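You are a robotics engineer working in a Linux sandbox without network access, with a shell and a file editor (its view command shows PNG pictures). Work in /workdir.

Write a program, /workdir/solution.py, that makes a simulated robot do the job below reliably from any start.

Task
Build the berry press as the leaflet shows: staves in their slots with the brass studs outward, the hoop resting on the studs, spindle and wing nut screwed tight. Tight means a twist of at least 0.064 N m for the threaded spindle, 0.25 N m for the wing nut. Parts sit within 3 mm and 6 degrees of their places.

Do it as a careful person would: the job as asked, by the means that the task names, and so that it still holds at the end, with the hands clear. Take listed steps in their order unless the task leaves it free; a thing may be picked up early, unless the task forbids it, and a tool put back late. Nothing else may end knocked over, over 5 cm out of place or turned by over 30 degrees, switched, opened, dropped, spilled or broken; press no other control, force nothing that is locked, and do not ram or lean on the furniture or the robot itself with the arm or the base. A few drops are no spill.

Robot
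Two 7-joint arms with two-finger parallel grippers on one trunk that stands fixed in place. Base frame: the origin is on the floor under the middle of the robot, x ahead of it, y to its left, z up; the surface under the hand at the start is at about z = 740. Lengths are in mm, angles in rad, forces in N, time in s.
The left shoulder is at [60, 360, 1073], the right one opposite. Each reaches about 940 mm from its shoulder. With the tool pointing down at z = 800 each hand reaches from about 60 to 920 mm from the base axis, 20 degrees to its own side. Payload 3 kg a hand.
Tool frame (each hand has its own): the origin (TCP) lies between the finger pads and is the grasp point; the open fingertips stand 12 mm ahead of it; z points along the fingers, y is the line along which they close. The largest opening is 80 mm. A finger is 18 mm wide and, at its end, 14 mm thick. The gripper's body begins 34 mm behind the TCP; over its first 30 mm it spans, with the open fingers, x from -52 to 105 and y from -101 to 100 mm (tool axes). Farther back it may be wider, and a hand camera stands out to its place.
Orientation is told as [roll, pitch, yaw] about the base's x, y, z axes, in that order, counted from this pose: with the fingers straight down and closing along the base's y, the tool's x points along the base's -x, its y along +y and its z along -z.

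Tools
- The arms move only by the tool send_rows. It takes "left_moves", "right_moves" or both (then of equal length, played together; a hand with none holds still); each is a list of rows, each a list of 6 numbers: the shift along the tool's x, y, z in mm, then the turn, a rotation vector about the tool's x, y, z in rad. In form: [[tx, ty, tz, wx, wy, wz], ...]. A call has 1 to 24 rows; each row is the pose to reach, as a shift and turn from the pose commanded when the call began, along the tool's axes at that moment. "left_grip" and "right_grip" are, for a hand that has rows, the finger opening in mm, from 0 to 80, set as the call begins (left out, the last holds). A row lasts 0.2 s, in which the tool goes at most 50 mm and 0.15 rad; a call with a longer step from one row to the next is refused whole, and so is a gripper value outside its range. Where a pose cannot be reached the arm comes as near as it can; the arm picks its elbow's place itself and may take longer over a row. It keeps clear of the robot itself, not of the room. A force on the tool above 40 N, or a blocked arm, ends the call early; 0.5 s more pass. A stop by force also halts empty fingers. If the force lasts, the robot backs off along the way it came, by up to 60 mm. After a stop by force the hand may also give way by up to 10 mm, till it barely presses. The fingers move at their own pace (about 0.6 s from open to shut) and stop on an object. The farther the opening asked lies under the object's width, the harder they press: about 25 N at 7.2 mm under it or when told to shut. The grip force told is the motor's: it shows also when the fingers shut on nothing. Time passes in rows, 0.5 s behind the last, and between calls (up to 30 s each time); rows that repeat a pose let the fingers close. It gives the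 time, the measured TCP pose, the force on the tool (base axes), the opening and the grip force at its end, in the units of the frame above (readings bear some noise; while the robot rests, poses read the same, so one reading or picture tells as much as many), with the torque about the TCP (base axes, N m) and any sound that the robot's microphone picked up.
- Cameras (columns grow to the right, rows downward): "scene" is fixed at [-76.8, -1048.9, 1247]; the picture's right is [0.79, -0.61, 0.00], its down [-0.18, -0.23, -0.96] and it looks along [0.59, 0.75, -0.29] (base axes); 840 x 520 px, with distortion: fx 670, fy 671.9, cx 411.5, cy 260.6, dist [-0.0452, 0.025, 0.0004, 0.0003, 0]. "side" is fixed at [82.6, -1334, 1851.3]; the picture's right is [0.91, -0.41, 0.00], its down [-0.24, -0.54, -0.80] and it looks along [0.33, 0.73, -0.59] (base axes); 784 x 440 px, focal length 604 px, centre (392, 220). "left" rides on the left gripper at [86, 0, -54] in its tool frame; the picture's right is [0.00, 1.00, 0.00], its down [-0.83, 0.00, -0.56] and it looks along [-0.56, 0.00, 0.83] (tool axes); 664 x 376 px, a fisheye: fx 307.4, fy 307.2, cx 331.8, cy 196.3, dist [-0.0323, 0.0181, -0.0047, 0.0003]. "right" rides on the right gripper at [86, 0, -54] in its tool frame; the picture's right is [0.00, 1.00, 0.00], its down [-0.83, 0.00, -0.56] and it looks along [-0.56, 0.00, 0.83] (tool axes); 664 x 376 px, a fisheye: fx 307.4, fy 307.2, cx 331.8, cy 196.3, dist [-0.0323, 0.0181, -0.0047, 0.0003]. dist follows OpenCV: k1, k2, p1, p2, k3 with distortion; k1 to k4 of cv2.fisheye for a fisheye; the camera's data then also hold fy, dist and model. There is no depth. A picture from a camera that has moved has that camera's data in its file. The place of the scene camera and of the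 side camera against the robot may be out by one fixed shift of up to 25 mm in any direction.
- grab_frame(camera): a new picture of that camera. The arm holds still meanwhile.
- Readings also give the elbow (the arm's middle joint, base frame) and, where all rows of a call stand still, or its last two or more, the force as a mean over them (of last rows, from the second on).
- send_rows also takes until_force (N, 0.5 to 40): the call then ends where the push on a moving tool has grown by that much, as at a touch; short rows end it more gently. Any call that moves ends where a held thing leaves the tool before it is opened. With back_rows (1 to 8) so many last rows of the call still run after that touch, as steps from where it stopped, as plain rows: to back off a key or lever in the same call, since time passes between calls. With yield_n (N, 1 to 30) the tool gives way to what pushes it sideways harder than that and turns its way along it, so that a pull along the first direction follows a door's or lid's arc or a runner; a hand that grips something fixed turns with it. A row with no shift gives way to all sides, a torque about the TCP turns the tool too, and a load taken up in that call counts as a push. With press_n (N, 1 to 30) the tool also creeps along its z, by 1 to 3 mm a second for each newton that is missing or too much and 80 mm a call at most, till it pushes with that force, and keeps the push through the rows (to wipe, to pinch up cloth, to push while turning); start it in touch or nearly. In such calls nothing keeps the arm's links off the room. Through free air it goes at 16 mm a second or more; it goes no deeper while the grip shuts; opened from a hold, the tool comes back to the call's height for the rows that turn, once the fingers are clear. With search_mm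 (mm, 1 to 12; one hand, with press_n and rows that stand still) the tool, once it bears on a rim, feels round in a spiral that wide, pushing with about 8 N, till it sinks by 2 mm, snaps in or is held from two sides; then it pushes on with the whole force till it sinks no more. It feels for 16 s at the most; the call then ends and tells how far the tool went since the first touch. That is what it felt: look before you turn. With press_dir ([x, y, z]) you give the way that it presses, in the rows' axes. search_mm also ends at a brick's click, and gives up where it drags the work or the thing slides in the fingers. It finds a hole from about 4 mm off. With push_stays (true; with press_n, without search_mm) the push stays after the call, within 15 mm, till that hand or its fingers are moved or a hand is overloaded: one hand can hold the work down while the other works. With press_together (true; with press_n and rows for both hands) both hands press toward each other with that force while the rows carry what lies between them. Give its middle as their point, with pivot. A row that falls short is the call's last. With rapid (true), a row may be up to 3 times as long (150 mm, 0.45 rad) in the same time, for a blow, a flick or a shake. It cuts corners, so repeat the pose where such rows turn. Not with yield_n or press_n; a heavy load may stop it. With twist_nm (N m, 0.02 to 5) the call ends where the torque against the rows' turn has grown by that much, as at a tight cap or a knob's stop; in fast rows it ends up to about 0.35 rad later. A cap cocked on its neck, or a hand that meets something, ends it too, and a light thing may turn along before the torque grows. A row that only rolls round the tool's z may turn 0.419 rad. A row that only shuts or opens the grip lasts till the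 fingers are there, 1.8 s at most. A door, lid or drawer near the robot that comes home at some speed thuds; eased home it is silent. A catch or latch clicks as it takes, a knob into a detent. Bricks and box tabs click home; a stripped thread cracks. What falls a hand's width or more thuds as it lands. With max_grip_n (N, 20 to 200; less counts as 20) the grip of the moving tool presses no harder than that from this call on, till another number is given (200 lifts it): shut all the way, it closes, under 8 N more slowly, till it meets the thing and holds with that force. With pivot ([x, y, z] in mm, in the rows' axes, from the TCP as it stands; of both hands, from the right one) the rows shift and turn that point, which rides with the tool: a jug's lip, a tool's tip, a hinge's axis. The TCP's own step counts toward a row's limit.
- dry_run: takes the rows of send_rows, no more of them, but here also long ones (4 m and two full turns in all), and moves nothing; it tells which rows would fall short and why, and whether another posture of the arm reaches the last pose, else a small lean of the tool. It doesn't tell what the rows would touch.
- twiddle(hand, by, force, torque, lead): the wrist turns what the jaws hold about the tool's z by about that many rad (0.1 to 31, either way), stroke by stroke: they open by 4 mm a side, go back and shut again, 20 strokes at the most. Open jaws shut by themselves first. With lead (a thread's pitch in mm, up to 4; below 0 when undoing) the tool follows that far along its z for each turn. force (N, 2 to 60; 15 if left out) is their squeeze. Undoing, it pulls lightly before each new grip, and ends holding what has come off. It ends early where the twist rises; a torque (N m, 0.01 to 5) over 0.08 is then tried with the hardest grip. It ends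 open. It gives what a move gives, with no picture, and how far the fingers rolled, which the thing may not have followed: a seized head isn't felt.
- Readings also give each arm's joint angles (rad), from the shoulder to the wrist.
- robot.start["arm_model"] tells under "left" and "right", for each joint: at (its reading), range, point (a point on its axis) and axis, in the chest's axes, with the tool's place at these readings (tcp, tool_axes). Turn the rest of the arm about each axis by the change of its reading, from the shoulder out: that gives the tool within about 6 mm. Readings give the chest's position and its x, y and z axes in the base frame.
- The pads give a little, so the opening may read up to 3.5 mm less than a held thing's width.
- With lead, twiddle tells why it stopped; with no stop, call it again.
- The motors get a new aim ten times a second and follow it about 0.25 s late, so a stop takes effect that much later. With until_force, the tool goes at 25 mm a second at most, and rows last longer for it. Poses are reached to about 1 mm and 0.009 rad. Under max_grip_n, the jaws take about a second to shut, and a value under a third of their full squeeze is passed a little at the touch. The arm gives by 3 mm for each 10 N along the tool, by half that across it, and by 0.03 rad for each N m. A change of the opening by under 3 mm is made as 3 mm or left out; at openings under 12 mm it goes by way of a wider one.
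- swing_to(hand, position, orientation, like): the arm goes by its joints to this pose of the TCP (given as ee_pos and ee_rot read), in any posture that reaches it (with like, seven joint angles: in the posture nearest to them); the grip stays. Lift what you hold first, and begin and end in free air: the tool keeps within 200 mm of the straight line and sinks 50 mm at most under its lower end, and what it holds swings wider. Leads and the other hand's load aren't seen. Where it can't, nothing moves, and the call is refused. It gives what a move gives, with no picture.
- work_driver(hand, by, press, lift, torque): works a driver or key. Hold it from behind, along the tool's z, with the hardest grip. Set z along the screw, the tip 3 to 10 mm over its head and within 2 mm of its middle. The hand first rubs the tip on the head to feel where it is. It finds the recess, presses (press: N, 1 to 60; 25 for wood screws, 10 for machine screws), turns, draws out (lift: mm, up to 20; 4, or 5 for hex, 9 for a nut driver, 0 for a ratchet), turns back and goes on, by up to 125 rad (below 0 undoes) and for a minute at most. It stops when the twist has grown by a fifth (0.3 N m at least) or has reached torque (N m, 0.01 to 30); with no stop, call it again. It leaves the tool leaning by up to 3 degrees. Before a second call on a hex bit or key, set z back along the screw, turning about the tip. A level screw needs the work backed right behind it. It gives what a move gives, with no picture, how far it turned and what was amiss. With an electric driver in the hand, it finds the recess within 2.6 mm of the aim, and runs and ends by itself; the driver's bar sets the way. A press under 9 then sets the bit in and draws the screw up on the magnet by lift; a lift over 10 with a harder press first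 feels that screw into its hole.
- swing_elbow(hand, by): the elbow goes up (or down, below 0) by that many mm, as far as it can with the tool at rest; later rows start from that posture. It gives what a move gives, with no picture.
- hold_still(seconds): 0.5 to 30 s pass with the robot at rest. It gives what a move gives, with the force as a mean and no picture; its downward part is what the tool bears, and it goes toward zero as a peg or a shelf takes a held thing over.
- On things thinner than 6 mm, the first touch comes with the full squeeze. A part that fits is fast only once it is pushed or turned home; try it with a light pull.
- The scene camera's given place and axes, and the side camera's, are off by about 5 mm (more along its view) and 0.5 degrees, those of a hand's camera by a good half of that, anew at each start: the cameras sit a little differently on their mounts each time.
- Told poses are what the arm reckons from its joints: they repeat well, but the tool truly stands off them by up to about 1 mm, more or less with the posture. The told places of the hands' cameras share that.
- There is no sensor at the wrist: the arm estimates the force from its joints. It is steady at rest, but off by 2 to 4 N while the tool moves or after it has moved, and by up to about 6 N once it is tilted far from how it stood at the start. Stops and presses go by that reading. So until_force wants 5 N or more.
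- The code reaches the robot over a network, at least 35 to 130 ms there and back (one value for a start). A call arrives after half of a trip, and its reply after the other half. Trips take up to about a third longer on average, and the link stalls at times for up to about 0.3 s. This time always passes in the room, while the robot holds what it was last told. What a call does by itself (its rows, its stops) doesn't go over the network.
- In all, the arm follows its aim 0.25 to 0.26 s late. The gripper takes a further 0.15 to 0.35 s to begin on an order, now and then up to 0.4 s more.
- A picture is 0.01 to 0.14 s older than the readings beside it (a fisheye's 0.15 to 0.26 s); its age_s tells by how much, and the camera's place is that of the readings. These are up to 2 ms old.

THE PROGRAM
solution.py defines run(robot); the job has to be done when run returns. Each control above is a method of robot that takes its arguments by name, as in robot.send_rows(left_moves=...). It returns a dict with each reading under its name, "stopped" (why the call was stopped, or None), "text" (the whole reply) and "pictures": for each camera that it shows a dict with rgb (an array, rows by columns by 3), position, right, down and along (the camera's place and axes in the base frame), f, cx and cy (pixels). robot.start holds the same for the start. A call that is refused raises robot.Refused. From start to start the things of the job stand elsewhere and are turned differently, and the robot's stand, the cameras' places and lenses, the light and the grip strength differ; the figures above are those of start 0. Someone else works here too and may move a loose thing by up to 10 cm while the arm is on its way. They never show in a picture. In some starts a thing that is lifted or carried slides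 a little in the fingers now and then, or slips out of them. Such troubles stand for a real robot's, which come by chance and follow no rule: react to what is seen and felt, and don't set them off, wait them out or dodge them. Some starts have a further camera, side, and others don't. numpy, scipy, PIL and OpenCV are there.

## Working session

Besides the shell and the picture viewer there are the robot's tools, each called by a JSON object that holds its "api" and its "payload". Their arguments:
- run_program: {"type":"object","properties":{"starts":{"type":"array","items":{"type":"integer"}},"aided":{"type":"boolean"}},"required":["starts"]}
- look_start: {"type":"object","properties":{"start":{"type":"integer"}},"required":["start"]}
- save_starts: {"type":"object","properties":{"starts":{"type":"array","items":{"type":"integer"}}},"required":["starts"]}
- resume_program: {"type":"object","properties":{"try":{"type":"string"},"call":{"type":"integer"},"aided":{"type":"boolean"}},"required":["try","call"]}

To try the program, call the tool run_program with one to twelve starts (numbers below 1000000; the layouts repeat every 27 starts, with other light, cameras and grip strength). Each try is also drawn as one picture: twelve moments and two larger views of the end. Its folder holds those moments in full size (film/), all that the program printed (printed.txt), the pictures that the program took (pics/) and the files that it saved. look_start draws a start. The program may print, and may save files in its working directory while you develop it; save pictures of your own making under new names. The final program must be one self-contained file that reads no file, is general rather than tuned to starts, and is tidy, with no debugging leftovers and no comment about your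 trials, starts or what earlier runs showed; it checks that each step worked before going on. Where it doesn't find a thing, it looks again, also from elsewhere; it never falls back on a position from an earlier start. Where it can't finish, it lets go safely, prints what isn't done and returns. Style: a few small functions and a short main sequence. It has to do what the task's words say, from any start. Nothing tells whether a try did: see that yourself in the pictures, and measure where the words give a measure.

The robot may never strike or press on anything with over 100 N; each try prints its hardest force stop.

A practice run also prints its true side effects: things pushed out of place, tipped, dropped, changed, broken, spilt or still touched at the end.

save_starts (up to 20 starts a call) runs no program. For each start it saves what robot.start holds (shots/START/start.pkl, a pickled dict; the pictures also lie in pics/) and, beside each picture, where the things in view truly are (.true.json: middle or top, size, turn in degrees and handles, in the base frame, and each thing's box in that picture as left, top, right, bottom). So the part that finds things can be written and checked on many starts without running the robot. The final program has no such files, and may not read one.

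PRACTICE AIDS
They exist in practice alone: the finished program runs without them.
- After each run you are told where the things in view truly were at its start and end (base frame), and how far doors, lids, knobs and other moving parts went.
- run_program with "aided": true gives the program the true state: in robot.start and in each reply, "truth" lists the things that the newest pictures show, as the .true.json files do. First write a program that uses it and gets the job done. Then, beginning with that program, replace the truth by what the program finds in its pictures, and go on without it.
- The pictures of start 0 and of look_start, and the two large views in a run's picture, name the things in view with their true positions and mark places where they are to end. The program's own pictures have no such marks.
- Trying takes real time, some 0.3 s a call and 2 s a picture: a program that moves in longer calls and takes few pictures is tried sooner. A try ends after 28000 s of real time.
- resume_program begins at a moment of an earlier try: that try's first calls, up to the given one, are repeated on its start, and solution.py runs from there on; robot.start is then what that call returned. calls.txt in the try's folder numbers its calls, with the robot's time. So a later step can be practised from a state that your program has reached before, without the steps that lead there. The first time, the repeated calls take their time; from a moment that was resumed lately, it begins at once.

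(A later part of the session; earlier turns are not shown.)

```bash
cd /workdir && cat src/a_geometry.py src/b_things.py
```

```text
"""Builds the berry press. Lengths are in mm, angles in rad; a pose is a 4 x 4 matrix."""
import collections
import functools
import itertools

import cv2
import numpy as np
from numpy.linalg import inv, norm
from scipy.spatial.transform import Rotation

PI = np.pi
AFAR = np.array([0, 1000, 0])
STILL = np.eye(4)
DOWN = np.diag([-1.0, 1, -1, 1])


# ---------------------------------------------------------------- poses and solids

def pose(position=(0, 0, 0), turn=(0, 0, 0)):
    matrix = np.eye(4)
    matrix[:3, :3] = cv2.Rodrigues(np.array(turn, float))[0]
    matrix[:3, 3] = position
    return matrix


def shift(x=0, y=0, z=0):
    return pose((x, y, z))


def turn(x=0, y=0, z=0):
    return pose(turn=(x, y, z))


def moved(frame, points):
    return points @ frame[:3, :3].T + frame[:3, 3]


def unit(vector):
    return vector / (norm(vector) + 1e-9)


def as_row(step):
    return np.r_[step[:3, 3], Rotation.from_matrix(step[:3, :3]).as_rotvec()]


def differ(first, second, distance, angle):
    step = as_row(inv(first) @ second)
    return norm(step[:3]) > distance or norm(step[3:]) > angle


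def around(count):
    return np.arange(count) * 2 * PI / count


def line(start, end, step):
    """Edge elements along a line; each is a point and a second one just beside it."""
    start, span = np.array(start, float), np.subtract(end, start)
    count = max(1, int(norm(span) / step))
    shares = (np.arange(count)[:, None] + [1, 1.01]) / (count + 1)
    return start + shares[..., None] * span


def circle(radius, z, step):
    angles = around(max(12, int(2 * PI * radius / step)))[:, None] + [0, 0.01]
    return np.stack([radius * np.cos(angles), radius * np.sin(angles), np.full_like(angles, z)], -1)


def rectangle(left, right, half, z, step):
    return chain([(left, -half, z), (right, -half, z), (right, half, z), (left, half, z), (left, -half, z)], step)


def chain(corners, step):
    return np.vstack([line(a, b, step) for a, b in zip(corners, corners[1:])])


class Box:
    def __init__(self, *spans, at=STILL):
        self.spans, self.at, self.back = np.sort(np.array(spans, float)), at, inv(at)
        self.points = self.edges(AFAR, 5)[:, 0]

    def own_axes(self, points):
        return points

    def distance(self, points):
        """Signed distance of points from the surface."""
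        local = self.own_axes(moved(self.back, points))
        beyond = np.maximum(self.spans[:, 0] - local, local - self.spans[:, 1])
        return norm(np.maximum(beyond, 0), axis=-1) + np.minimum(beyond.max(-1), 0)

    def crossing(self, start, rays, spans):
        near, far = np.sort([(bound - start) / (rays + 1e-9) for bound in spans.T], 0)
        return near.max(-1), far.min(-1)

    def entry(self, eye, rays):
        """How far from the eye each ray gets in under the surface; infinite where it passes by."""
        near, far = self.crossing(moved(self.back, eye), rays @ self.at[:3, :3], self.spans + (0.25, -0.25))
        return np.where((near < far) & (near > 0), near, np.inf)

    def edges(self, eye, step):
        pairs = itertools.combinations(itertools.product(*self.spans), 2)
        return moved(self.at, np.vstack([line(a, b, step) for a, b in pairs if np.not_equal(a, b).sum() == 1]))


class Tube(Box):
    """Given by its span of radii and its span of heights; a rod's radii start below zero."""

    def own_axes(self, points):
        return np.stack([np.hypot(points[..., 0], points[..., 1]), points[..., 2]], -1)

    def crossing(self, start, rays, spans):
        near, far = super().crossing(start[2:], rays[..., 2:], spans[1:])
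        pace = norm(rays[..., :2], axis=-1) + 1e-9
        nearest = -rays[..., :2] @ start[:2] / pace
        hole, wall = [np.sqrt(np.maximum(max(r, 0) ** 2 - start[:2] @ start[:2] + nearest ** 2, 0)) for r in spans[0]]
        near = np.maximum(near, (nearest - wall) / pace)
        return np.where(abs(near * pace - nearest) < hole, (nearest + hole) / pace, near), np.minimum(far, (nearest + wall) / pace)

    def edges(self, eye, step):
        radii, heights = self.spans
        x, y, _ = moved(self.back, eye)
        grazing = np.arccos(min(1, radii[1] / np.hypot(x, y)))
        side = line((radii[1], 0, heights[0]), (radii[1], 0, heights[1]), max(step, np.ptp(heights) / 20))
        sides = [moved(turn(z=np.arctan2(y, x) + angle), side) for angle in (grazing, -grazing)]
        return moved(self.at, np.vstack([circle(r, z, step) for r in radii if r > 0 for z in heights] + sides))


class Shape:
    """A thing made of solids. Blunt solids show no edges, marks are further edges, texture serves the rough search only."""

    def __init__(self, *sharp, blunt=(), marks=(), texture=(), step=3):
        self.sharp, self.solids, self.marks, self.texture, self.step = sharp, [*sharp, *blunt], list(marks), list(texture), step
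        self.points = np.vstack([solid.points for solid in self.solids] or [mark[:, 0] for mark in marks])
        self.middle = (self.points.min(0) + self.points.max(0)) / 2

    def core(self):
        """Some points well inside the thing."""
        points = np.random.default_rng(0).uniform(self.points.min(0), self.points.max(0), (9000, 3))
        return points[self.distance(points) < -1][:50]

    def distance(self, points):
        return np.min([solid.distance(points) for solid in self.solids], 0)

    def outline(self, eye, rough=False):
        """The edge elements that the thing itself does not hide from the eye."""
        edges = np.vstack([solid.edges(eye, self.step) for solid in self.sharp] + self.marks + self.texture * rough)
        edges = edges[::len(edges) // 200 + 1] if rough else edges
        ranges = norm(edges[:, 0] - eye, axis=1)
        rays = (edges[:, 0] - eye) / ranges[:, None]
        return edges[np.min([solid.entry(eye, rays) for solid in self.solids] + [ranges], 0) >= ranges]


def gap(shape, place, obstacles):
    """The least distance between a shape and any of the (shape, pose) pairs."""
    return min([min(other.distance(moved(inv(at) @ place, shape.points)).min(),
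                    shape.distance(moved(inv(place) @ at, other.points)).min()) for other, at in obstacles] + [100])


# ---------------------------------------------------------------- the kit and the gripper

Grip = collections.namedtuple("Grip", "tool width cost")
Kind = collections.namedtuple("Kind", "name shape colour rests grips twins")


def rod(radius, bottom, top, at=STILL):
    return Tube((-radius, radius), (bottom, top), at=at)


def spun(count, *places, span=2 * PI):
    return [turn(z=span * k / count) @ place for place in places or [STILL] for k in range(count)]


def grips(width, places, leans):
    """Tool poses in a thing's axes; leans maps each lean (above zero the camera rises) to its cost."""
    return [Grip(place @ turn(y=lean) @ DOWN, width, cost) for place in places for lean, cost in leans.items()]


def stretched(width, height):
    """Grips at the end of the arm's reach: well leaned, and a little short of the thing's middle."""
    return grips(width, spun(24, shift(6, 0, height)), {0.8: 6, 0.95: 7})


def flip(length):
    return shift(z=length) @ turn(y=PI)


def sideways(width, length, place, cost=3):
    """Grips that take a round thing lying on its side, and can stand it on either end."""
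    return grips(width, [end @ side @ place for end in (STILL, flip(length)) for side in spun(2)], {-1.05: cost, -0.8: cost})


def wing_tips(offset, leans):
    """Grips that take the wing nut where it lies on its side."""
    return grips(56, spun(2, *[turn(z=PI / 2 + roll) @ shift(offset, 0, 16) for roll in (0, -0.16, 0.16, -0.32, 0.32)]), leans)


def lying(height, middle, tip=turn(y=PI / 2)):
    return shift(z=height) @ tip @ shift(z=-middle)


def both_sides(opening):
    return [np.diag([1, side, 1, 1]) @ shift(y=opening / 2) for side in (1, -1)]


@functools.cache
def fingers(opening):
    blocks = ((-9, 9), (0, 14), (-7, 11)), ((-10, 10), (5, 18), (-16, -6)), ((-11, 11), (5, 27), (-40, -16))
    return Shape(blunt=[Box(*spans, at=side) for spans in blocks for side in both_sides(opening)])


@functools.cache
def gripper(opening):
    return Shape(blunt=[*fingers(opening).solids, Box((-22, 22), (-103, 103), (-60, -34)), Box((-32, 32), (-103, 103), (-105, -60)),
                        Box((-52, -22), (-22, 22), (-84, -44)), Box((72, 112), (-16, 16), (-85, -45)),
                        Box((30, 75), (-8, 8), (-105, -68)), rod(48, -260, -105)])


def pads(opening):
    rims = [(8.8, 2, 9.23), (8.85, 9.54, 9.23), (9.7, 9.25, -5.37)], [(7.7, 9.03, -5.6), (-6.65, 7.47, -7.25), (-6.9, 2, -7)]
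    return Shape(marks=[moved(shift(y=0.27) @ side, chain(rim, 1.1)) for rim in rims for side in both_sides(opening)])


GREY, OAK, DARK, BRASS, RED = (1, 1, 1.14, 0.08), (1.35, 1, 0.73, 0.1), (1.35, 1, 0.92, 0.12), (1.2, 1, 0.58, 0.17), (2.7, 1, 1.05, 0.2)
UPRIGHT = {0: 0, 0.25: 1, -0.25: 1, 0.5: 2, -0.5: 2}
ROUND = spun(16)

BENCH = Shape(*[Box((-149, 149), (126 * s, 404 * s), (0, 10)) for s in (1, -1)],
              *[Box((x - 16, x + 16), (135, 395), (10, 20)) for x in (-120, -60)],
              Tube((7.5, 16), (10, 34), at=shift(105, -360)), rod(5, 10, 24, shift(12, -365)),
              Box((-124, -61), (-372, -354), (10, 19.3)), step=6)
TABLE_AND_LEAFLET = Shape(blunt=[Box((-400, 400), (-700, 700), (-50, 0)),
                                 Box((0, 80), (-160, 330), (0, 300), at=shift(245) @ turn(y=0.35))])
TABLE_EDGE = -200
OFF_TABLE = Shape(blunt=[Box((-500, TABLE_EDGE - 8), (-700, 700), (-1, 0))],
                  marks=[line((TABLE_EDGE + x, -620, 0), (TABLE_EDGE + x, 620, 0), 5) for x in range(-6, 15, 5)])
RACK = [shift(x, y, 10) @ turn(z=PI) for x in (-121, -61) for y in range(161, 370, 52)]
SOCKET = shift(105, -360, 10)

SLOTS = spun(10, turn(z=PI / 10) @ shift(51.17, 0, 34))
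SPOUT = rod(6, 0, 30, shift(86, 0, 33) @ turn(y=PI / 2 + 0.2))
PAN = Kind("pan", Shape(
    blunt=[Tube((82.2, 86), (20, 54)), Tube((41.7, 62.1), (20, 52.2)), rod(86, 20, 33.4), rod(68, 0, 20), SPOUT],
    marks=[circle(r, z, 5) for r, z in ((86, 54), (82.2, 54), (62.1, 52.2), (41.7, 52.2), (6.6, 33.4))]
    + [moved(slot, rectangle(-5.48, 5.48, 13.1, 18.2, 4)) for slot in SLOTS]),
    None, [STILL], grips(3, spun(24, *[shift(87.5, 0, 54) @ turn(z=s * PI / 2) for s in (1, -1)]), {0: 0}), [STILL])
SPINDLE = Kind("spindle", Shape(rod(6, 3, 165), rod(4.9, 0, 168), step=1.5), GREY, [STILL, *spun(40, lying(6, 84), span=PI)],
               grips(12, spun(16, shift(z=155)), UPRIGHT) + sideways(12, 168, shift(-6, 0, 128)), ROUND + spun(16, flip(168)))
STRAINER = Kind("strainer disc", Shape(Tube((6.8, 40.7), (0, 2.7)), Tube((6.8, 10.8), (2.7, 22.1)), step=2), GREY, [STILL],
                grips(22, spun(16, shift(z=18.5)), {0.8: 0, 0.65: 3, 0.3: 5, 0: 4}) + stretched(22, 20), ROUND)
SPRING = Kind("spring", Shape(Tube((7.3, 11.2), (1.5, 54.5)), blunt=[Tube((8.8, 9.8), (0, 56))],
                              texture=[circle(11.3, z, 2.5) for z in range(6, 52, 5)], step=2), GREY,
              [STILL, *spun(14, lying(11.3, 28), span=PI)],
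              grips(23, spun(16, shift(z=44)), {0: 0, -0.25: 1, 0.25: 2, -0.5: 2}) + stretched(23, 46)
              + sideways(23, 56, shift(-4, 0, 34)) + sideways(23, 56, shift(-4, 0, 20), 5) + sideways(23, 56, shift(-4, 0, 48), 5)
              + grips(56, [shift(-4, 0, 28) @ turn(y=-PI / 2) @ turn(z=side * PI / 2) for side in (1, -1)], {0: 4, 0.8: 5}),
              ROUND + spun(16, flip(56)))
STAVE = Kind("stave", Shape(Box((-5, 5), (-12.5, 12.5), (0, 94)), rod(4, 5, 13, shift(z=75) @ turn(y=PI / 2)),
                            blunt=[Box((-5, 1.5), (-10.5, 10.5), (94, 100))], marks=[rectangle(-5, 1.5, 10.5, 100, 1.5)]), OAK,
             spun(16) + spun(40, lying(5, 50, turn(y=-PI / 2)), lying(10.3, 50, turn(y=PI / 2 - 0.11)),
                             *[lying(12.5, 50, turn(x=side * PI / 2)) for side in (1, -1)]),
             grips(25, [shift(2, 0, 93) @ turn(z=PI)], {-0.27: 0}) + grips(25, [shift(z=93)], {0: 2})
             + grips(25, [shift(3, 0, 100) @ turn(z=PI)], {-0.2: 4, 0: 7}) + grips(25, [shift(1, 0, 100)], {0: 6})
             + grips(25, spun(2, shift(-8.5, 0, 88)), {-0.8: 8, -1: 9}) + grips(10, spun(2, turn(z=PI / 2) @ shift(-4, 0, 94)), {-0.8: 8, -1: 9}),
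             [STILL])
HOOP = Kind("hoop", Shape(Tube((59.8, 62), (0, 16)), *[Box((-5.4, 5.4), (62 * s, 82.8 * s), (0, 16.2)) for s in (1, -1)], step=4), None,
            spun(12, span=PI), grips(12, spun(2, shift(0, 74, 14) @ turn(z=-PI / 2)), {0: 0, -0.25: 1.5, 0.25: 1.5, 0.6: 8})
            + grips(2.5, spun(6, *[shift(60.75, 0, 14) @ turn(z=side * PI / 2) for side in (1, -1)]), {0: 6, 0.25: 7, -0.25: 7, 0.6: 9}), spun(2))
PLATE = Kind("pressure plate", Shape(Tube((6.8, 44.7), (2, 14)), Tube((6.8, 12), (14, 30.1)), blunt=[Tube((6.8, 42.5), (0, 2))], step=2), OAK, [STILL],
             grips(24, spun(16, shift(z=27.5)), UPRIGHT) + stretched(24, 29), ROUND)
SPACER = Kind("spacer", Shape(Tube((7.9, 23), (0, 16)), step=2), DARK, [STILL, *spun(10, lying(23, 8), span=PI)],
              grips(46, spun(16, shift(z=14)), UPRIGHT) + stretched(46, 16) + sideways(46, 16, shift(-2, 0, 9)), ROUND + spun(16, flip(16)))
WASHER = Kind("washer", Shape(Tube((7.4, 15), (0, 4)), step=1.5), BRASS, [STILL],
              grips(30, spun(16, shift(z=6)), {0: 0}) + grips(30, spun(16, shift(z=11)), {0: 3}), ROUND + spun(16, flip(4)))
NUT = Kind("wing nut", Shape(Tube((6.6, 12), (0, 19.9)), *[Box((9.8 * s, 27.5 * s), (-3.3, 3.3), (5, 25)) for s in (1, -1)], step=1.5),
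           RED, spun(10, span=PI) + spun(20, *[lying(12, 12, turn(x=PI / 2) @ turn(z=roll)) for roll in (0, -0.32, 0.32)]),
           grips(56, spun(2, shift(z=18) @ turn(z=PI / 2)), UPRIGHT) + grips(24, spun(2, shift(z=14)), {0: 4, 0.25: 5, -0.25: 5})
           + wing_tips(-4, {-0.8: 3, -1.05: 4, -1.2: 5}) + wing_tips(4, {0.95: 4, 1.15: 4, 1.25: 5, PI / 2: 5})
           + grips(20, spun(2, *[shift(0, 0, 15) @ turn(x=PI / 2) @ shift(side * 22.5, 0, 5) @ twist for side in (1, -1) for twist in spun(2)]),
                   {0: 5, 0.35: 5, -0.35: 5}), ROUND)
```

```bash
cd /workdir && cat src/c_vision.py src/d_hand.py
```

```text
# ---------------------------------------------------------------- vision

class View:
    """One picture of a hand camera, with the pose and opening of that hand."""

    def __init__(self, picture, tool, opening, mount, tint):
        self.tool, self.opening, self.camera, self.tint = tool, round(opening), tool @ mount, tint
        self.focus = np.array([picture["f"], picture["fy"]], np.float32)
        self.centre = np.array([picture["cx"], picture["cy"]], np.float32)
        self.lens = [float(k) for k in picture["dist"]]
        light = (picture["rgb"].astype(np.float32) / 255) ** 2.2
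        self.light = cv2.GaussianBlur(light * (0.15 / np.percentile(light[:, 100:-100, 0], 50)), (0, 0), 0.6)
        self.field = np.zeros(light.shape[:2], np.float32)
        cv2.circle(self.field, (light.shape[1] // 2, light.shape[0] // 2), 322, 1e6, -1)
        self.field[:4] = self.field[-4:] = self.field[:, :20] = self.field[:, -20:] = 0
        self.depth = self.field

    def edginess(self):
        """Eight layers, one for each direction: how clearly an edge runs that way near each pixel."""
        shade = np.sqrt(self.light + 0.003)
        right, down = cv2.Sobel(shade, -1, 1, 0), cv2.Sobel(shade, -1, 0, 1)
        strength = norm(np.hypot(right, down), axis=2) + 1e-6
        layers = [cv2.dilate(np.minimum(strength / 0.25, 1) * (norm(down * np.cos(a) - right * np.sin(a), axis=2) / strength) ** 8,
                             np.ones((3, 3))) for a in around(8) / 2]
        return layers - np.mean(layers, 0) / 2

    @functools.lru_cache(4)
    def likeness(self, colour):
        """How near each pixel's hue is to a colour, which is told against the boards' own and with a tolerance."""
        if colour is None:
            return np.ones_like(self.field)
        shade = np.sqrt(cv2.GaussianBlur(self.light, (0, 0), 1) / self.tint + 1e-5)
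        angle = np.arccos(np.minimum(shade @ colour[:3] / norm(shade, axis=2) / norm(colour[:3]), 1))
        return (1 / (1 + (angle / colour[3] / 1.4) ** 4)).astype(np.float32)

    def pixels(self, points):
        """Where points given in the camera's axes lie in the picture."""
        radius = np.hypot(points[..., 0], points[..., 1]) + 1e-6
        angle = np.arctan2(radius, points[..., 2])
        square, (a, b, c, d) = np.minimum(angle * angle, 2), self.lens
        scale = angle * (1 + square * (a + square * (b + square * (c + square * d)))) / radius
        return points[..., :2] * scale[..., None] * self.focus + self.centre

    def read(self, image, pixels, *layer):
        column = np.clip(pixels[..., 0] + 0.5, 0, self.field.shape[1] - 1).astype(int)
        row = np.clip(pixels[..., 1] + 0.5, 0, self.field.shape[0] - 1).astype(int)
        return image[(*layer, row, column)]

    def at(self, image, points):
        return self.read(image, self.pixels(moved(inv(self.camera), points)))

    def rays(self):
        """The line of sight of each pixel, in the camera's axes."""
        spots = (np.indices(self.field.shape)[::-1].transpose(1, 2, 0) - self.centre) / self.focus
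        radius, angles = norm(spots, axis=2, keepdims=True) + 1e-9, np.linspace(0, 1.5, 60)
        radii = (self.pixels(np.c_[np.sin(angles), 0 * angles, np.cos(angles)]) - self.centre)[:, 0] / self.focus[0]
        angle = np.interp(radius, radii, angles)
        return np.dstack([spots / radius * np.sin(angle), np.cos(angle)])

    def behind(self, things, masks=()):
        """Notes how far one sees past the fingers and these (shape, pose) pairs; masks also hide what lies just before them."""
        self.depth = self.field.copy()
        for lead, (shape, place) in [*itertools.product([-6], [(fingers(self.opening), self.tool), *things]), *itertools.product([60], masks)]:
            camera = inv(place) @ self.camera
            for solid in shape.solids:
                pixels = self.pixels(moved(inv(camera), solid.points))
                (left, top), (right, bottom) = np.maximum([pixels.min(0) - 2, pixels.max(0) + 3], 0).astype(int)
                area = np.s_[top:bottom, left:right]
                self.depth[area] = np.minimum(self.depth[area], solid.entry(camera[:3, 3], self.rays[area] @ camera[:3, :3].T) - lead)
        self.depth = cv2.erode(self.depth, np.ones((3, 3)), iterations=3 if masks else 1)
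        return self

    def directions(self, edges):
        """For edge elements in the camera's axes: which layer of the edginess they belong to."""
        along = np.diff(self.pixels(edges), axis=1)[:, 0]
        return np.round(np.arctan2(along[:, 1], along[:, 0]) * 8 / PI).astype(int) % 8

    def discount(self, shape, place):
        """Takes the edges of a known thing out of the edginess."""
        place = inv(self.camera) @ place
        edges = moved(place, self.visible(shape, place))
        for pixel, layer in zip(self.pixels(edges[:, 0]).round().astype(int), self.directions(edges)):
            for beside in (-1, 0, 1):
                cv2.circle(self.edginess[(layer + beside) % 8], pixel, 4, 0, -1)

    def match(self, edges, window):
        """For edge elements in the camera's axes: the nearest edge in the picture, its normal and strength."""
        ends = self.pixels(edges)
        spot, along = ends[:, 0], ends[:, 1] - ends[:, 0]
        along /= norm(along, axis=1, keepdims=True) + 1e-12
        across = along[:, ::-1] * (-1, 1)
        steps = np.arange(-window - 1, window + 1.01, 0.25)
        grid = spot[:, None] + across[:, None] * steps[:, None]
        profile = np.mean([cv2.remap(self.light, (grid + side * along[:, None]).astype(np.float32), None, cv2.INTER_CUBIC)
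                           for side in (-1.5, 0, 1.5)], 0)
        level = np.sqrt(np.maximum(profile.mean(1, keepdims=True), 0) + 0.003)
        slope = 11 * norm((profile[:, 4:] - profile[:, :-4]) / level, axis=2)
        before, middle, after, steps = slope[:, :-2], slope[:, 1:-1], slope[:, 2:], steps[3:-3]
        peaks = (middle >= before) & (middle > after) & (middle > 0.25)
        best = np.arange(len(spot)), (peaks * np.minimum(middle, 1.2) * np.exp(-(steps / window) ** 2)).argmax(1)
        bend = np.minimum(before[best] - 2 * middle[best] + after[best], -1e-9)
        offset = steps[best[1]] + 0.25 * np.clip(0.5 * (before[best] - after[best]) / bend, -1, 1)
        return spot + across * offset[:, None], across, peaks[best] * np.minimum(middle[best], 1)

    def outline(self, shape, place, rough=False):
        """The edge elements of a thing placed in the camera's axes, thinned out where they crowd in the picture."""
        edges = shape.outline(inv(place)[:3, 3], rough)
        cells = self.pixels(moved(place, edges[:, 0])) // 1.5 @ (1, 4096)
        return edges[np.unique(cells, return_index=True)[1]]

    def visible(self, shape, place):
        edges = self.outline(shape, place)
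        points = moved(place, edges[:, 0])
        return edges[self.read(self.depth, self.pixels(points)) > norm(points, axis=1)]

    def scan(self, shape, guesses, reach, colour=None, axes=STILL):
        """Slides each guess by up to reach along the x and y of axes. Gives (score, pose) pairs, the best first."""
        found = []
        for guess in guesses:
            place = inv(self.camera) @ guess
            edges = moved(place, self.outline(shape, place, rough=True))
            steps = np.linspace(-reach, reach, 2 * int(110 * reach / norm(moved(place, shape.middle)) + 0.9) + 1)
            shifts = np.array(list(itertools.product(steps, steps))) @ axes[:3, :2].T
            slid = (shifts @ self.camera[:3, :3])[:, None]
            pixels = self.pixels((edges[:, 0] + slid).astype(np.float32))
            shown = self.read(self.depth, pixels) > norm(edges[:, 0], axis=1)
            scores = np.where(shown, self.read(self.edginess, pixels, self.directions(edges)), 0.15).mean(1)
            if colour:
                scores *= np.minimum(1, 0.2 + self.read(self.likeness(colour), self.pixels(moved(place, shape.core) + slid)).mean(1))
            found.append((scores.max(), pose(shifts[scores.argmax()]) @ guess))
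        return sorted(found, key=lambda pair: -pair[0])

    def settle(self, kind, guesses, reach, spread, axes=STILL):
        """Finds a thing near one of the guesses; spread tells how far it may shift and turn along the axes."""
        score, guess = self.scan(kind.shape, guesses, reach, kind.colour, axes)[0]
        frame = axes.copy()
        frame[:3, 3] = moved(guess, kind.shape.middle)
        return Sighting(score, *refine(self, kind.shape, guess, spread, frame))


Sighting = collections.namedtuple("Sighting", "score agreement place")


def fit(sightings, spread, windows=(4, 2.5, 1.5, 1.5)):
    """Finds the values x that lay the shapes' edges on the pictures' edges.

    A sighting is (view, shape, place), where place(x) is the shape's pose in the camera's axes;
    spread tells how far each value is expected to lie from zero. Gives x and the share of edges that agree.
    """
    spread = np.array(spread, float)
    x = np.zeros(len(spread))
    for window in windows:
        found = []
        for view, shape, place in sightings:
            edges = view.visible(shape, place(x * spread))
            if len(edges) < 12:
                return x * spread, 0
            found.append((view, place, edges[:, 0], *view.match(moved(place(x * spread), edges), window)))
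        strength = np.concatenate([entry[-1] for entry in found])

        def misses(x):
            return np.concatenate([((view.pixels(moved(place(x * spread), points)) - spots) * across).sum(1)
                                   for view, place, points, spots, across, _ in found])

        for _ in range(3):
            miss = misses(x)
            slopes = np.array([(misses(x + nudge) - miss) / 1e-3 for nudge in 1e-3 * np.eye(len(x))])
            weighted = slopes * strength / (1 + (4 * miss / window) ** 2) / 0.6 ** 2
            x = x - np.linalg.solve(weighted @ slopes.T + np.eye(len(x)), weighted @ miss + x)
    return x * spread, np.mean(np.minimum(2 * strength, 1) / (1 + (misses(x) / 0.7) ** 4))


def refine(view, shape, guess, spread, frame, **options):
    """Corrects a thing's pose by shifts and turns along the axes of frame. Gives the agreement and the pose."""
    ahead, rest = inv(view.camera) @ frame, inv(frame) @ guess
    x, agreement = fit([(view, shape, lambda x: ahead @ pose(x[:3], x[3:]) @ rest)], spread, **options)
    return agreement, frame @ pose(x[:3], x[3:]) @ rest
# ---------------------------------------------------------------- the hands

Load = collections.namedtuple("Load", "thing hold width origin")


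def swing_and_yaw(tool):
    """Splits an orientation into its lean from straight down and its turn about the vertical."""
    axis = np.cross([0, 0, -1], tool[:3, 2])
    swing = unit(axis) * np.arctan2(norm(axis), -tool[2, 2])
    upright = inv(pose(turn=swing)) @ tool @ DOWN
    return swing, np.arctan2(upright[1, 0], upright[0, 0])


def at_height(tool, z):
    return shift(z=z - tool[2, 3]) @ tool


def rolled(tool, angle, step):
    """Poses that only roll the tool round its z, and then come to rest."""
    count = int(abs(angle) / step) + 1
    return [tool @ turn(z=angle * min(row / count, 1)) for row in range(1, count + 2)]


class Hand:
    REACH, FLANGE, OFFSET, LIMB = 715, 207, 88, 385

    def __init__(self, robot, side):
        self.robot, self.side, self.sign = robot, side, 1 if side == "left" else -1
        self.read(robot.start)
        self.aim, self.tint, self.load = self.tool, np.ones(3), None
        self.shoulder = np.add(robot.start["chest position"], robot.start["arm_model"][side]["point"][0])
        self.home = pose(self.shoulder + (440, 120 * self.sign, -20)) @ DOWN
        picture = robot.start["pictures"][side]
        axes = Rotation.from_matrix(np.transpose([picture[axis] for axis in ("right", "down", "along")]))
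        self.mount = inv(self.tool) @ pose(picture["position"], axes.as_rotvec())

    def read(self, reply):
        axes = Rotation.from_euler("xyz", reply[self.side + "_ee_rot"])
        self.tool = pose(reply[self.side + "_ee_pos"], axes.as_rotvec()) @ DOWN
        self.opening = reply[self.side + "_width"]
        self.wound = self.sign * (reply[self.side + "_joint angles"][6] + PI / 4)
        return reply

    def posture(self, tool):
        """For a pose of the tool: the wrist's place, how well it is bent, and the last joint's turn from mid range."""
        flange = tool[:3, 3] - self.FLANGE * tool[:3, 2]
        half = (self.shoulder - flange) / 2
        elbow = half + (0, 0, np.sqrt(max(0, self.LIMB ** 2 - half @ half)))
        inward, forearm = unit(half @ tool[:3, :2]), unit(elbow) @ tool[:3, :2]
        wound = (np.arctan2(forearm[1], forearm[0]) + self.sign * PI / 4 + PI) % (2 * PI) - PI
        return flange + self.OFFSET * tool[:3, :2] @ inward, forearm @ inward, wound

    def strain(self, tool):
        """What a pose of the tool costs the arm: near zero if easy, infinite if out of reach."""
        wrist, bend, wound = self.posture(tool)
        stretch = norm(wrist - self.shoulder)
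        if stretch > self.REACH or bend < 0.05 or tool[2, 2] > -0.3:
            return np.inf
        return (max(0, stretch - 670) / 22) ** 2 + (max(0, 0.5 - bend) / 0.25) ** 2 + 0.1 * wound ** 2 + (wound / 2.4) ** 6

    def path(self, start, target, pace=45):
        """Poses along the straight line, one for each row, turning the way that the wrist allows."""
        (swing, yaw), (end_swing, end_yaw) = swing_and_yaw(start), swing_and_yaw(target)
        spin = (end_yaw - yaw + PI) % (2 * PI) - PI
        if abs(spin) > 0.3:
            spin += 2 * PI * np.round((self.posture(target)[2] - self.wound - spin) / (2 * PI))
        way = target[:3, 3] - start[:3, 3]
        count = int(max(norm(way) / pace, (abs(spin) + norm(end_swing - swing)) / 0.145)) + 1
        return [pose(start[:3, 3] + way * share, swing + (end_swing - swing) * share) @ turn(z=yaw + spin * share) @ DOWN
                for share in np.arange(1, count + 1) / count]

    def send(self, poses, grip=None, **options):
        """Runs through the poses, one row each. Tells why that was cut short, if it was."""
        if grip is not None:
            options[self.side + "_grip"] = float(np.clip(grip, 0, 80))
        for first in range(0, len(poses), 24):
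            rows = poses[first:first + 24]
            options[self.side + "_moves"] = [as_row(inv(self.aim) @ row).tolist() for row in rows]
            stopped = self.read(self.robot.send_rows(**options))["stopped"]
            lag = as_row(inv(rows[-1]) @ self.tool)
            self.aim = self.tool if stopped or norm(lag[:3]) > 2.5 or norm(lag[3:]) > 0.025 else rows[-1]
            if stopped or norm(lag[:3]) > 12:
                return stopped or "out of reach"

    def move(self, *targets, pace=45, **options):
        """Goes to the poses along straight lines, coming to rest at each corner."""
        rows = []
        for start, target in zip((self.aim, *targets), targets):
            rows += rows[-1:] + self.path(start, target, pace)
        return self.send(rows, **options)

    def steer(self, target, point):
        """Goes to a pose so exactly that a point given in the tool's axes is off by a few tenths at most."""
        self.move(target, target, pace=10)
        for gain in (1, 0.8, 0.7, 0.7, 0.7):
            miss = moved(target, point) - moved(self.tool, point)
            if norm(miss[:2]) < 0.3:
                break
            aim = pose(gain * np.clip(miss, -2, 2)) @ self.aim
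            self.send([shift(z=6) @ aim, aim, aim, aim])

    def set_fingers(self, opening):
        self.send([self.aim], grip=opening)

    def holds(self, width):
        return max(width - 4.5, 0.6) < self.opening < width + 3

    def look(self):
        self.read(self.robot.hold_still(seconds=0.5))
        picture = self.robot.grab_frame(camera=self.side)["pictures"][self.side]
        return View(picture, self.tool, self.opening, self.mount, self.tint)
```

```bash
cd /workdir && cat src/e_scene.py src/f_plan.py
```

```text
# ---------------------------------------------------------------- where things are

LOOSE = (3, 3, 2, 0.08, 0.08, 0.1)
LEVEL = (2, 2, 0.7, 0, 0, 0.05)
SURVEY = (-100, -265), (70, -265), (-90, 265), (70, 265), (-130, -430), (100, -430), (-130, -60), (120, -90), (-110, 430), (100, 90)


class Stuck(Exception):
    pass


class Thing:
    def __init__(self, kind, place=None):
        self.kind, self.place = kind, place


def wobbles(kind, place, tip=0.2):
    """A pose, and the same turned and tipped a little about the thing's middle."""
    middle = pose(moved(place, kind.shape.middle))
    tips = [STILL] + [turn(tip * np.cos(a), tip * np.sin(a)) for a in around(8) if tip]
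    turns = (0, -0.06, 0.06, -0.12, 0.12) if len(kind.rests) > 1 else (0,)
    return [middle @ tipped @ turn(z=angle) @ inv(middle) @ place for tipped in tips for angle in turns]


def convinces(kind, seen):
    """The coils of the spring show as stripes rather than as an outline."""
    return seen.agreement > 0.5 or kind is SPRING and seen.score > 0.38


def unrolled(kind, place):
    """A round thing that lies on its side, told with its y level."""
    if kind not in (SPRING, SPINDLE, SPACER) or abs(place[2, 2]) > 0.7:
        return place
    return place @ turn(z=np.arctan2(-place[2, 1], -place[2, 0]))


class Scene:
    def __init__(self, robot):
        self.hands = Hand(robot, "left"), Hand(robot, "right")
        self.bench, self.pan = None, Thing(PAN)
        self.things, self.fitted = [self.pan], []

    def add(self, kind, place=None):
        self.things.append(Thing(kind, place))
        return self.things[-1]

    def besides(self, *left_out):
        return [(thing.kind.shape, thing.place) for thing in self.things if thing not in left_out and thing.place is not None]

    def around(self, thing):
        return [(BENCH, self.bench), *self.besides(thing)]

    def floors(self, points, margin=0):
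        """The height of the table or the bench under points, which are given in the bench's axes."""
        return np.max([z * (BENCH.distance(points * (1, 1, 0) + (0, 0, z - 4)) < -margin) for z in (19.3, 10)], 0)

    def grounded(self, view, kind, place):
        """Slides a guess along the line of sight till it rests on what lies under it."""
        ray = moved(place, kind.shape.middle) - view.camera[:3, 3]
        for _ in range(2):
            points = moved(inv(self.bench) @ place, kind.shape.points[::3])
            place = pose(ray * (self.floors(points, 3) - points[:, 2]).max() / min(ray[2], -1)) @ place
        return place

    def search(self, view, thing):
        """Seeks a thing all over the part of the table that the picture shows well."""
        kind = thing.kind
        view.behind([], [(OFF_TABLE, self.bench), *self.besides(thing)])
        for shape in BENCH, OFF_TABLE:
            view.discount(shape, self.bench)
        likely = cv2.dilate(view.likeness(kind.colour) * (view.depth == view.field.max()), np.ones((90, 90))) * (view.field > 0)
        spots = [self.bench @ shift(x, y, 10) for x in range(TABLE_EDGE + 10, 200, 64) for y in range(-512, 513, 64)]
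        spots = [spot for spot in spots if norm((spot - view.camera)[:3, 3]) < 480 and view.at(likely, spot[:3, 3]) > 0.6]
        guesses = view.scan(kind.shape, [spot @ rest for spot in spots for rest in kind.rests], 32, kind.colour)[:5]
        found = [self.locate(view, kind, self.grounded(view, kind, guess), 7) for _, guess in guesses]
        return max(found, key=lambda seen: seen.score * seen.agreement, default=Sighting(0, 0, None))

    def flat(self, kind, place):
        """The nearest pose in which a thing rests flat on the table or the bench."""
        up = place[:3, :3] @ max((rest[2, :3] for rest in kind.rests), key=lambda up: up @ place[2, :3])
        middle, axis = pose(moved(place, kind.shape.middle)), np.cross(up, [0, 0, 1])
        place = middle @ pose(turn=unit(axis) * np.arctan2(norm(axis), up[2])) @ inv(middle) @ place
        points = moved(inv(self.bench) @ place, kind.shape.points)
        return shift(z=np.percentile(self.floors(points), 70) - points[:, 2].min()) @ place

    def locate(self, view, kind, guess, reach):
        """Finds a loose thing near a guess: flat on its support, unless the picture clearly shows it tipped."""
        level = view.settle(kind, wobbles(kind, self.flat(kind, guess), 0), reach, LEVEL)
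        if kind is SPRING:
            return level
        tipped = view.settle(kind, [guess] + [self.grounded(view, kind, place) for place in wobbles(kind, guess)], reach, LOOSE)
        return tipped if tipped.agreement > level.agreement + 0.08 else level

    def note(self, thing, place):
        for fitted in self.fitted if thing is self.pan else ():
            fitted.place = place @ inv(thing.place) @ fitted.place
        thing.place = unrolled(thing.kind, place)

    def follow(self, view, thing):
        """Corrects a thing's pose from a picture. Tells whether it still is about where it was."""
        kind = thing.kind
        view.behind(self.around(thing))
        if kind in (PAN, SPINDLE, STAVE) and thing.place[2, 2] > 0.99:
            seen = view.settle(kind, [thing.place], 12, LEVEL)
        else:
            seen = self.locate(view, kind, thing.place, 12)
        if convinces(kind, seen):
            self.note(thing, seen.place)
        return convinces(kind, seen)

    def sees_pan(self, view):
        return len(view.behind(self.around(self.pan)).visible(PAN.shape, inv(view.camera) @ self.pan.place)) > 115

    def route(self, hand, start, target, load):
        """Poses that lead up, across and down, over everything on the way."""
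        points = np.vstack([gripper(80).points, moved(load.hold, load.thing.kind.shape.points)]) if load else gripper(80).points
        way = [start] + hand.path(start, target)
        hang = max(-(points @ row[2, :3]).min() for row in way)
        tops = [moved(place, shape.points)[:, 2].max() for shape, place in self.besides(load and load.thing)
                if min(norm((row - place)[:2, 3]) for row in way) < 190]
        height = max(tops + [self.bench[2, 3] + 90]) + 15 + hang
        return [at_height(tool, max(height, tool[2, 3])) for tool in (start, target)] + [target]

    def park(self, hand):
        if norm((hand.aim - hand.home)[:3, 3]) > 20:
            hand.move(*self.route(hand, hand.aim, hand.home, hand.load))

    def go(self, hand, target, grip=None):
        """Takes a hand to a pose, after the other one has made room. Tells why that was cut short, if it was."""
        self.park(self.hands[hand is self.hands[0]])
        if not differ(hand.aim, target, 20, 0.15):
            return hand.move(target, grip=grip)
        up, *onward = self.route(hand, hand.aim, target, hand.load)
        return hand.move(up) or hand.move(*onward, grip=grip)

    def look_at(self, point, height=255):
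        """Takes a picture of a point of the table with the hand that has it easier."""
        hand = min(self.hands, key=lambda hand: norm(point - hand.shoulder))
        way = (point - hand.shoulder)[:2]
        x, y = hand.shoulder[:2] + unit(way) * np.clip(norm(way) - 50, 400, 740)
        self.go(hand, shift(x, y, self.bench[2, 3] + height) @ turn(z=np.arctan2(way[1], way[0])) @ DOWN, grip=80)
        return hand.look()

    def find(self, things, first=()):
        """Looks from one place after another till all the things are found; a doubtful find has to show again in a closer look."""
        spots = [*first, *[moved(self.bench, np.array([x, y, 0])) for x, y in SURVEY]]
        spots, doubts = [(spot, 255) for spot in spots], []
        for thing in things:
            thing.place = None
        while missing := [thing for thing in things if thing.place is None]:
            if not spots:
                raise Stuck(f"the {missing[0].kind.name} is nowhere to be seen")
            view = self.look_at(*spots.pop(0))
            for thing in missing:
                score, agreement, place = self.search(view, thing)
                if score > 0.38 and agreement > 0.42:
                    middle = moved(place, thing.kind.shape.middle)
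                    if score > 0.52 and agreement > 0.53 or any(other is thing and norm(middle - spot) < 8 for other, spot in doubts):
                        self.note(thing, place)
                    elif len(doubts) < 12:
                        doubts.append((thing, middle))
                        spots.insert(0, (middle, 170))

    def find_again(self, thing, *places):
        """For a thing that does not show where it was: looks at the likely places from elsewhere, and then all around."""
        if thing is self.pan:
            return self.find_pan(thing.place[:3, 3])
        for thing.place in places:
            if self.follow(self.look_at(moved(thing.place, thing.kind.shape.middle), 200), thing):
                return
        self.find([thing], [place[:3, 3] for place in places])

    def measure_mount(self, hand):
        """Finds how a camera sits on its hand from where it sees the finger pads."""
        view = hand.look()
        shape = pads(hand.opening)
        guess = view.scan(shape, [view.tool @ shift(z=z) for z in range(-16, 17)], 16, axes=view.tool)[0][1]
        agreement, place = refine(view, shape, guess, (3, 3, 3, 0.005, 0.005, 0.005), view.camera)
        if agreement < 0.6:
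            raise Stuck(f"the {hand.side} camera does not show the fingers")
        hand.mount = inv(place) @ view.camera
        view.camera = view.tool @ hand.mount
        return view

    def find_bench(self, hand):
        """Finds the two boards, and measures their colour as this hand's camera shows it."""
        for x, y in ((600, 280), (660, 150), (600, 400)):
            hand.move(at_height(hand.home, hand.aim[2, 3]), pose(hand.shoulder * (1, 0, 1) + (x, hand.sign * (360 - y), -50)) @ DOWN)
            view = hand.look().behind([])
            guesses = [shift(x, y, 740) @ turn(z=angle) for x in (680, 780) for y in range(-200, 201, 100)
                       for angle in np.arange(-0.15, 0.16, 0.03)]
            guess = view.scan(BENCH, guesses, 50)[0][1]
            agreement, place = refine(view, BENCH, guess, (5, 5, 3, 0, 0, 0.03), guess, windows=(8, 5, 3, 2, 1.5))
            if agreement > 0.5:
                self.bench = place
                shades = view.at(view.light, moved(place, BENCH.core))[view.at(view.depth, moved(place, BENCH.core)) > 1000]
                hand.tint = np.median(shades / shades[:, 1:2], 0)
                return
        raise Stuck("the boards are nowhere to be seen")

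    def find_pan(self, point):
        """Finds the pan: first its middle, then its slots, then which way the spout points."""
        for offset in ((-60, 0, 0), (-60, 90, 0), (-60, -90, 0), (-170, 0, 0)):
            view = self.look_at(point + offset).behind(self.besides(self.pan, *self.fitted))
            guesses = [self.bench @ shift(x, y) for x in range(-170, 200, 60) for y in range(-180, 181, 60)]
            middle = view.scan(PAN.shape, guesses, 30)[0][1]
            seen = view.settle(PAN, [middle @ twist for twist in spun(12, span=PI / 5)], 4, LEVEL)
            if seen.agreement > 0.6 and seen.score > 0.5:
                grey = lambda place: view.at(view.likeness(GREY), moved(place, SPOUT.at[:3, 3] + np.outer(range(6, 26), SPOUT.at[:3, 2]))).mean()
                return self.note(self.pan, max((seen.place @ twist for twist in spun(10)),
                                               key=lambda place: grey(place) - max(grey(place @ shift(y=side)) for side in (14, -14))))
        raise Stuck("the pan is nowhere to be seen")

    def calibrate(self, hand, own_pads):
        """Sets a camera's mount exactly: seen from three sides, the pan has to come out in one place."""
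        views = []
        for yaw in (0.3, -0.9, -2.1):
            self.go(hand, pose(self.pan.place[:3, 3] + (0, 0, 190)) @ turn(z=hand.sign * yaw) @ shift(-45) @ DOWN, grip=80)
            views.append(hand.look())
            if not self.follow(views[-1], self.pan):
                return False
        camera = lambda x: inv(hand.mount @ pose(x[:3], x[3:6]))
        pan = lambda x: self.pan.place @ pose(x[6:9], x[9:])
        x, _ = fit([(own_pads, pads(80), camera)] + [(view, PAN.shape, lambda x, view=view: camera(x) @ inv(view.tool) @ pan(x)) for view in views],
                   (2, 2, 2, 0.005, 0.005, 0.005, 2, 2, 2, 0, 0, 0.02))
        hand.mount, self.pan.place = inv(camera(x)), pan(x)
        return True


# ---------------------------------------------------------------- choosing grips

Plan = collections.namedtuple("Plan", "cost hand thing grip goal")
PLAY = 14
HOVER = shift(z=-50)


def floor_gap(scene, tool, opening):
    points = moved(inv(scene.bench) @ tool, gripper(opening).points)
    return min(BENCH.distance(points).min(), TABLE_AND_LEAFLET.distance(points).min())


def room(scene, hand, tool, opening, thing):
    """How far gripper and wrist stay from everything but that thing."""
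    near = [(shape, place) for shape, place in scene.besides(thing) if norm((place - tool)[:3, 3]) < 380]
    wrist = hand.posture(tool)[0]
    wrist_gaps = [shape.distance(moved(inv(place), wrist)) - 68 for shape, place in near + [(TABLE_AND_LEAFLET, scene.bench)]]
    return min(gap(gripper(opening), tool, near), *wrist_gaps)


def crowding(scene, hand, tool, opening, thing):
    """What it costs to have the hand there: zero if it is well clear, infinite if it would bump into something."""
    floor = floor_gap(scene, tool, opening)
    free = room(scene, hand, tool, opening, thing) if floor > -4 else 0
    return np.inf if free < 0.8 else 4 * max(0, 1 - free / 14) ** 2 + 0.5 * max(0, 1 - floor) ** 2


def best_plan(scene, things, goals):
    """The cheapest way to take one of the things to one of the goals, or None."""
    options = []
    for hand, thing in itertools.product(scene.hands, things):
        for number, grip in enumerate(thing.kind.grips):
            cost = grip.cost + hand.strain(thing.place @ grip.tool) + norm((hand.aim - thing.place @ grip.tool)[:3, :3]) / 8
            if cost < np.inf:
                options += [(cost + hand.strain(goal @ grip.tool), hand, thing, number, goal) for goal in goals]

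    @functools.cache
    def taking(hand, thing, number):
        grip = thing.kind.grips[number]
        tool = thing.place @ grip.tool
        cost = crowding(scene, hand, tool, grip.width + PLAY, thing)
        return cost if cost == np.inf else cost + crowding(scene, hand, tool @ HOVER, grip.width + PLAY, thing)

    best = Plan(np.inf, *[None] * 4)
    for cost, hand, thing, number, goal in sorted(options, key=lambda option: option[0]):
        grip = thing.kind.grips[number]
        if cost >= best.cost:
            break
        if cost + taking(hand, thing, number) < best.cost:
            corners = scene.route(hand, thing.place @ grip.tool, goal @ grip.tool, Load(thing, inv(grip.tool), grip.width, None))[:2]
            cost += taking(hand, thing, number) + sum(hand.strain(corner) for corner in corners) / 4
            if cost < best.cost:
                cost += crowding(scene, hand, goal @ grip.tool, grip.width + PLAY, thing)
                best = min(best, Plan(cost, hand, thing, grip, goal), key=lambda plan: plan.cost)
    return best if best.hand else None


def stands_free(scene, thing, place):
    """Whether a thing would stand there wholly on one surface, and clear of everything else."""
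    points = moved(inv(scene.bench) @ place, thing.kind.shape.points)
    floor = points[:, 2].min()
    under = BENCH.distance(points * (1, 1, 0) + (0, 0, 5))
    even = under.max() < -3 if floor > 5 else under.min() > 8
    return (even and floor < 15 and BENCH.distance(points + (0, 0, 9)).min() > 8
            and gap(thing.kind.shape, place, scene.besides(thing)) > 20)


def stopovers(scene, thing, goals):
    """Poses at some free spot that a hand can take a thing to, and from which one can take it on to a goal."""
    kind, middle = thing.kind, moved(thing.place, thing.kind.shape.middle)
    spots = [scene.bench @ shift(x, y) for x in range(-150, 121, 30) for y in range(-450, 451, 30)]
    reach = lambda spot: min(norm((spot[:3, 3] - hand.shoulder)[:2]) for hand in scene.hands)
    spots = sorted(spots, key=lambda spot: norm((spot[:3, 3] - middle)[:2]) + 2 * max(0, reach(spot) - 640))[:70]
    for attitude, spot in itertools.product((STILL, pose(-middle) @ thing.place), spots):
        stands = [stand for twist in spun(12) if stands_free(scene, thing, stand := scene.flat(kind, spot @ twist @ attitude))]
        if best_plan(scene, [thing], stands):
            stands = [stand for stand in stands if best_plan(scene, [Thing(kind, stand)], goals)]
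            if best_plan(scene, [thing], stands):
                return stands
    return []


def work_place(scene):
    """Where on the table the pan is best within reach of both hands, and can be drawn to without touching anything."""
    start = scene.pan.place
    others = scene.besides(scene.pan)

    def stretch(spot):
        left, right = [norm((spot[:3, 3] - hand.shoulder)[:2]) for hand in scene.hands]
        return (max(left + 50, right) - 600) + abs(moved(inv(scene.bench), spot[:3, 3])[1]) / 4

    spots = [scene.bench @ shift(x, y) for x in range(TABLE_EDGE + 85, 100, 12) for y in range(-36, 37, 12)]
    for spot in sorted(spots, key=stretch):
        way = (spot - start)[:3, 3] * (1, 1, 0)
        if all(gap(PAN.shape, pose(way * share) @ start, others) > margin for share, margin in ((1, 18), (0.8, 12), (0.6, 10), (0.4, 6), (0.2, 3))):
            return pose(way) @ start
    return start
```

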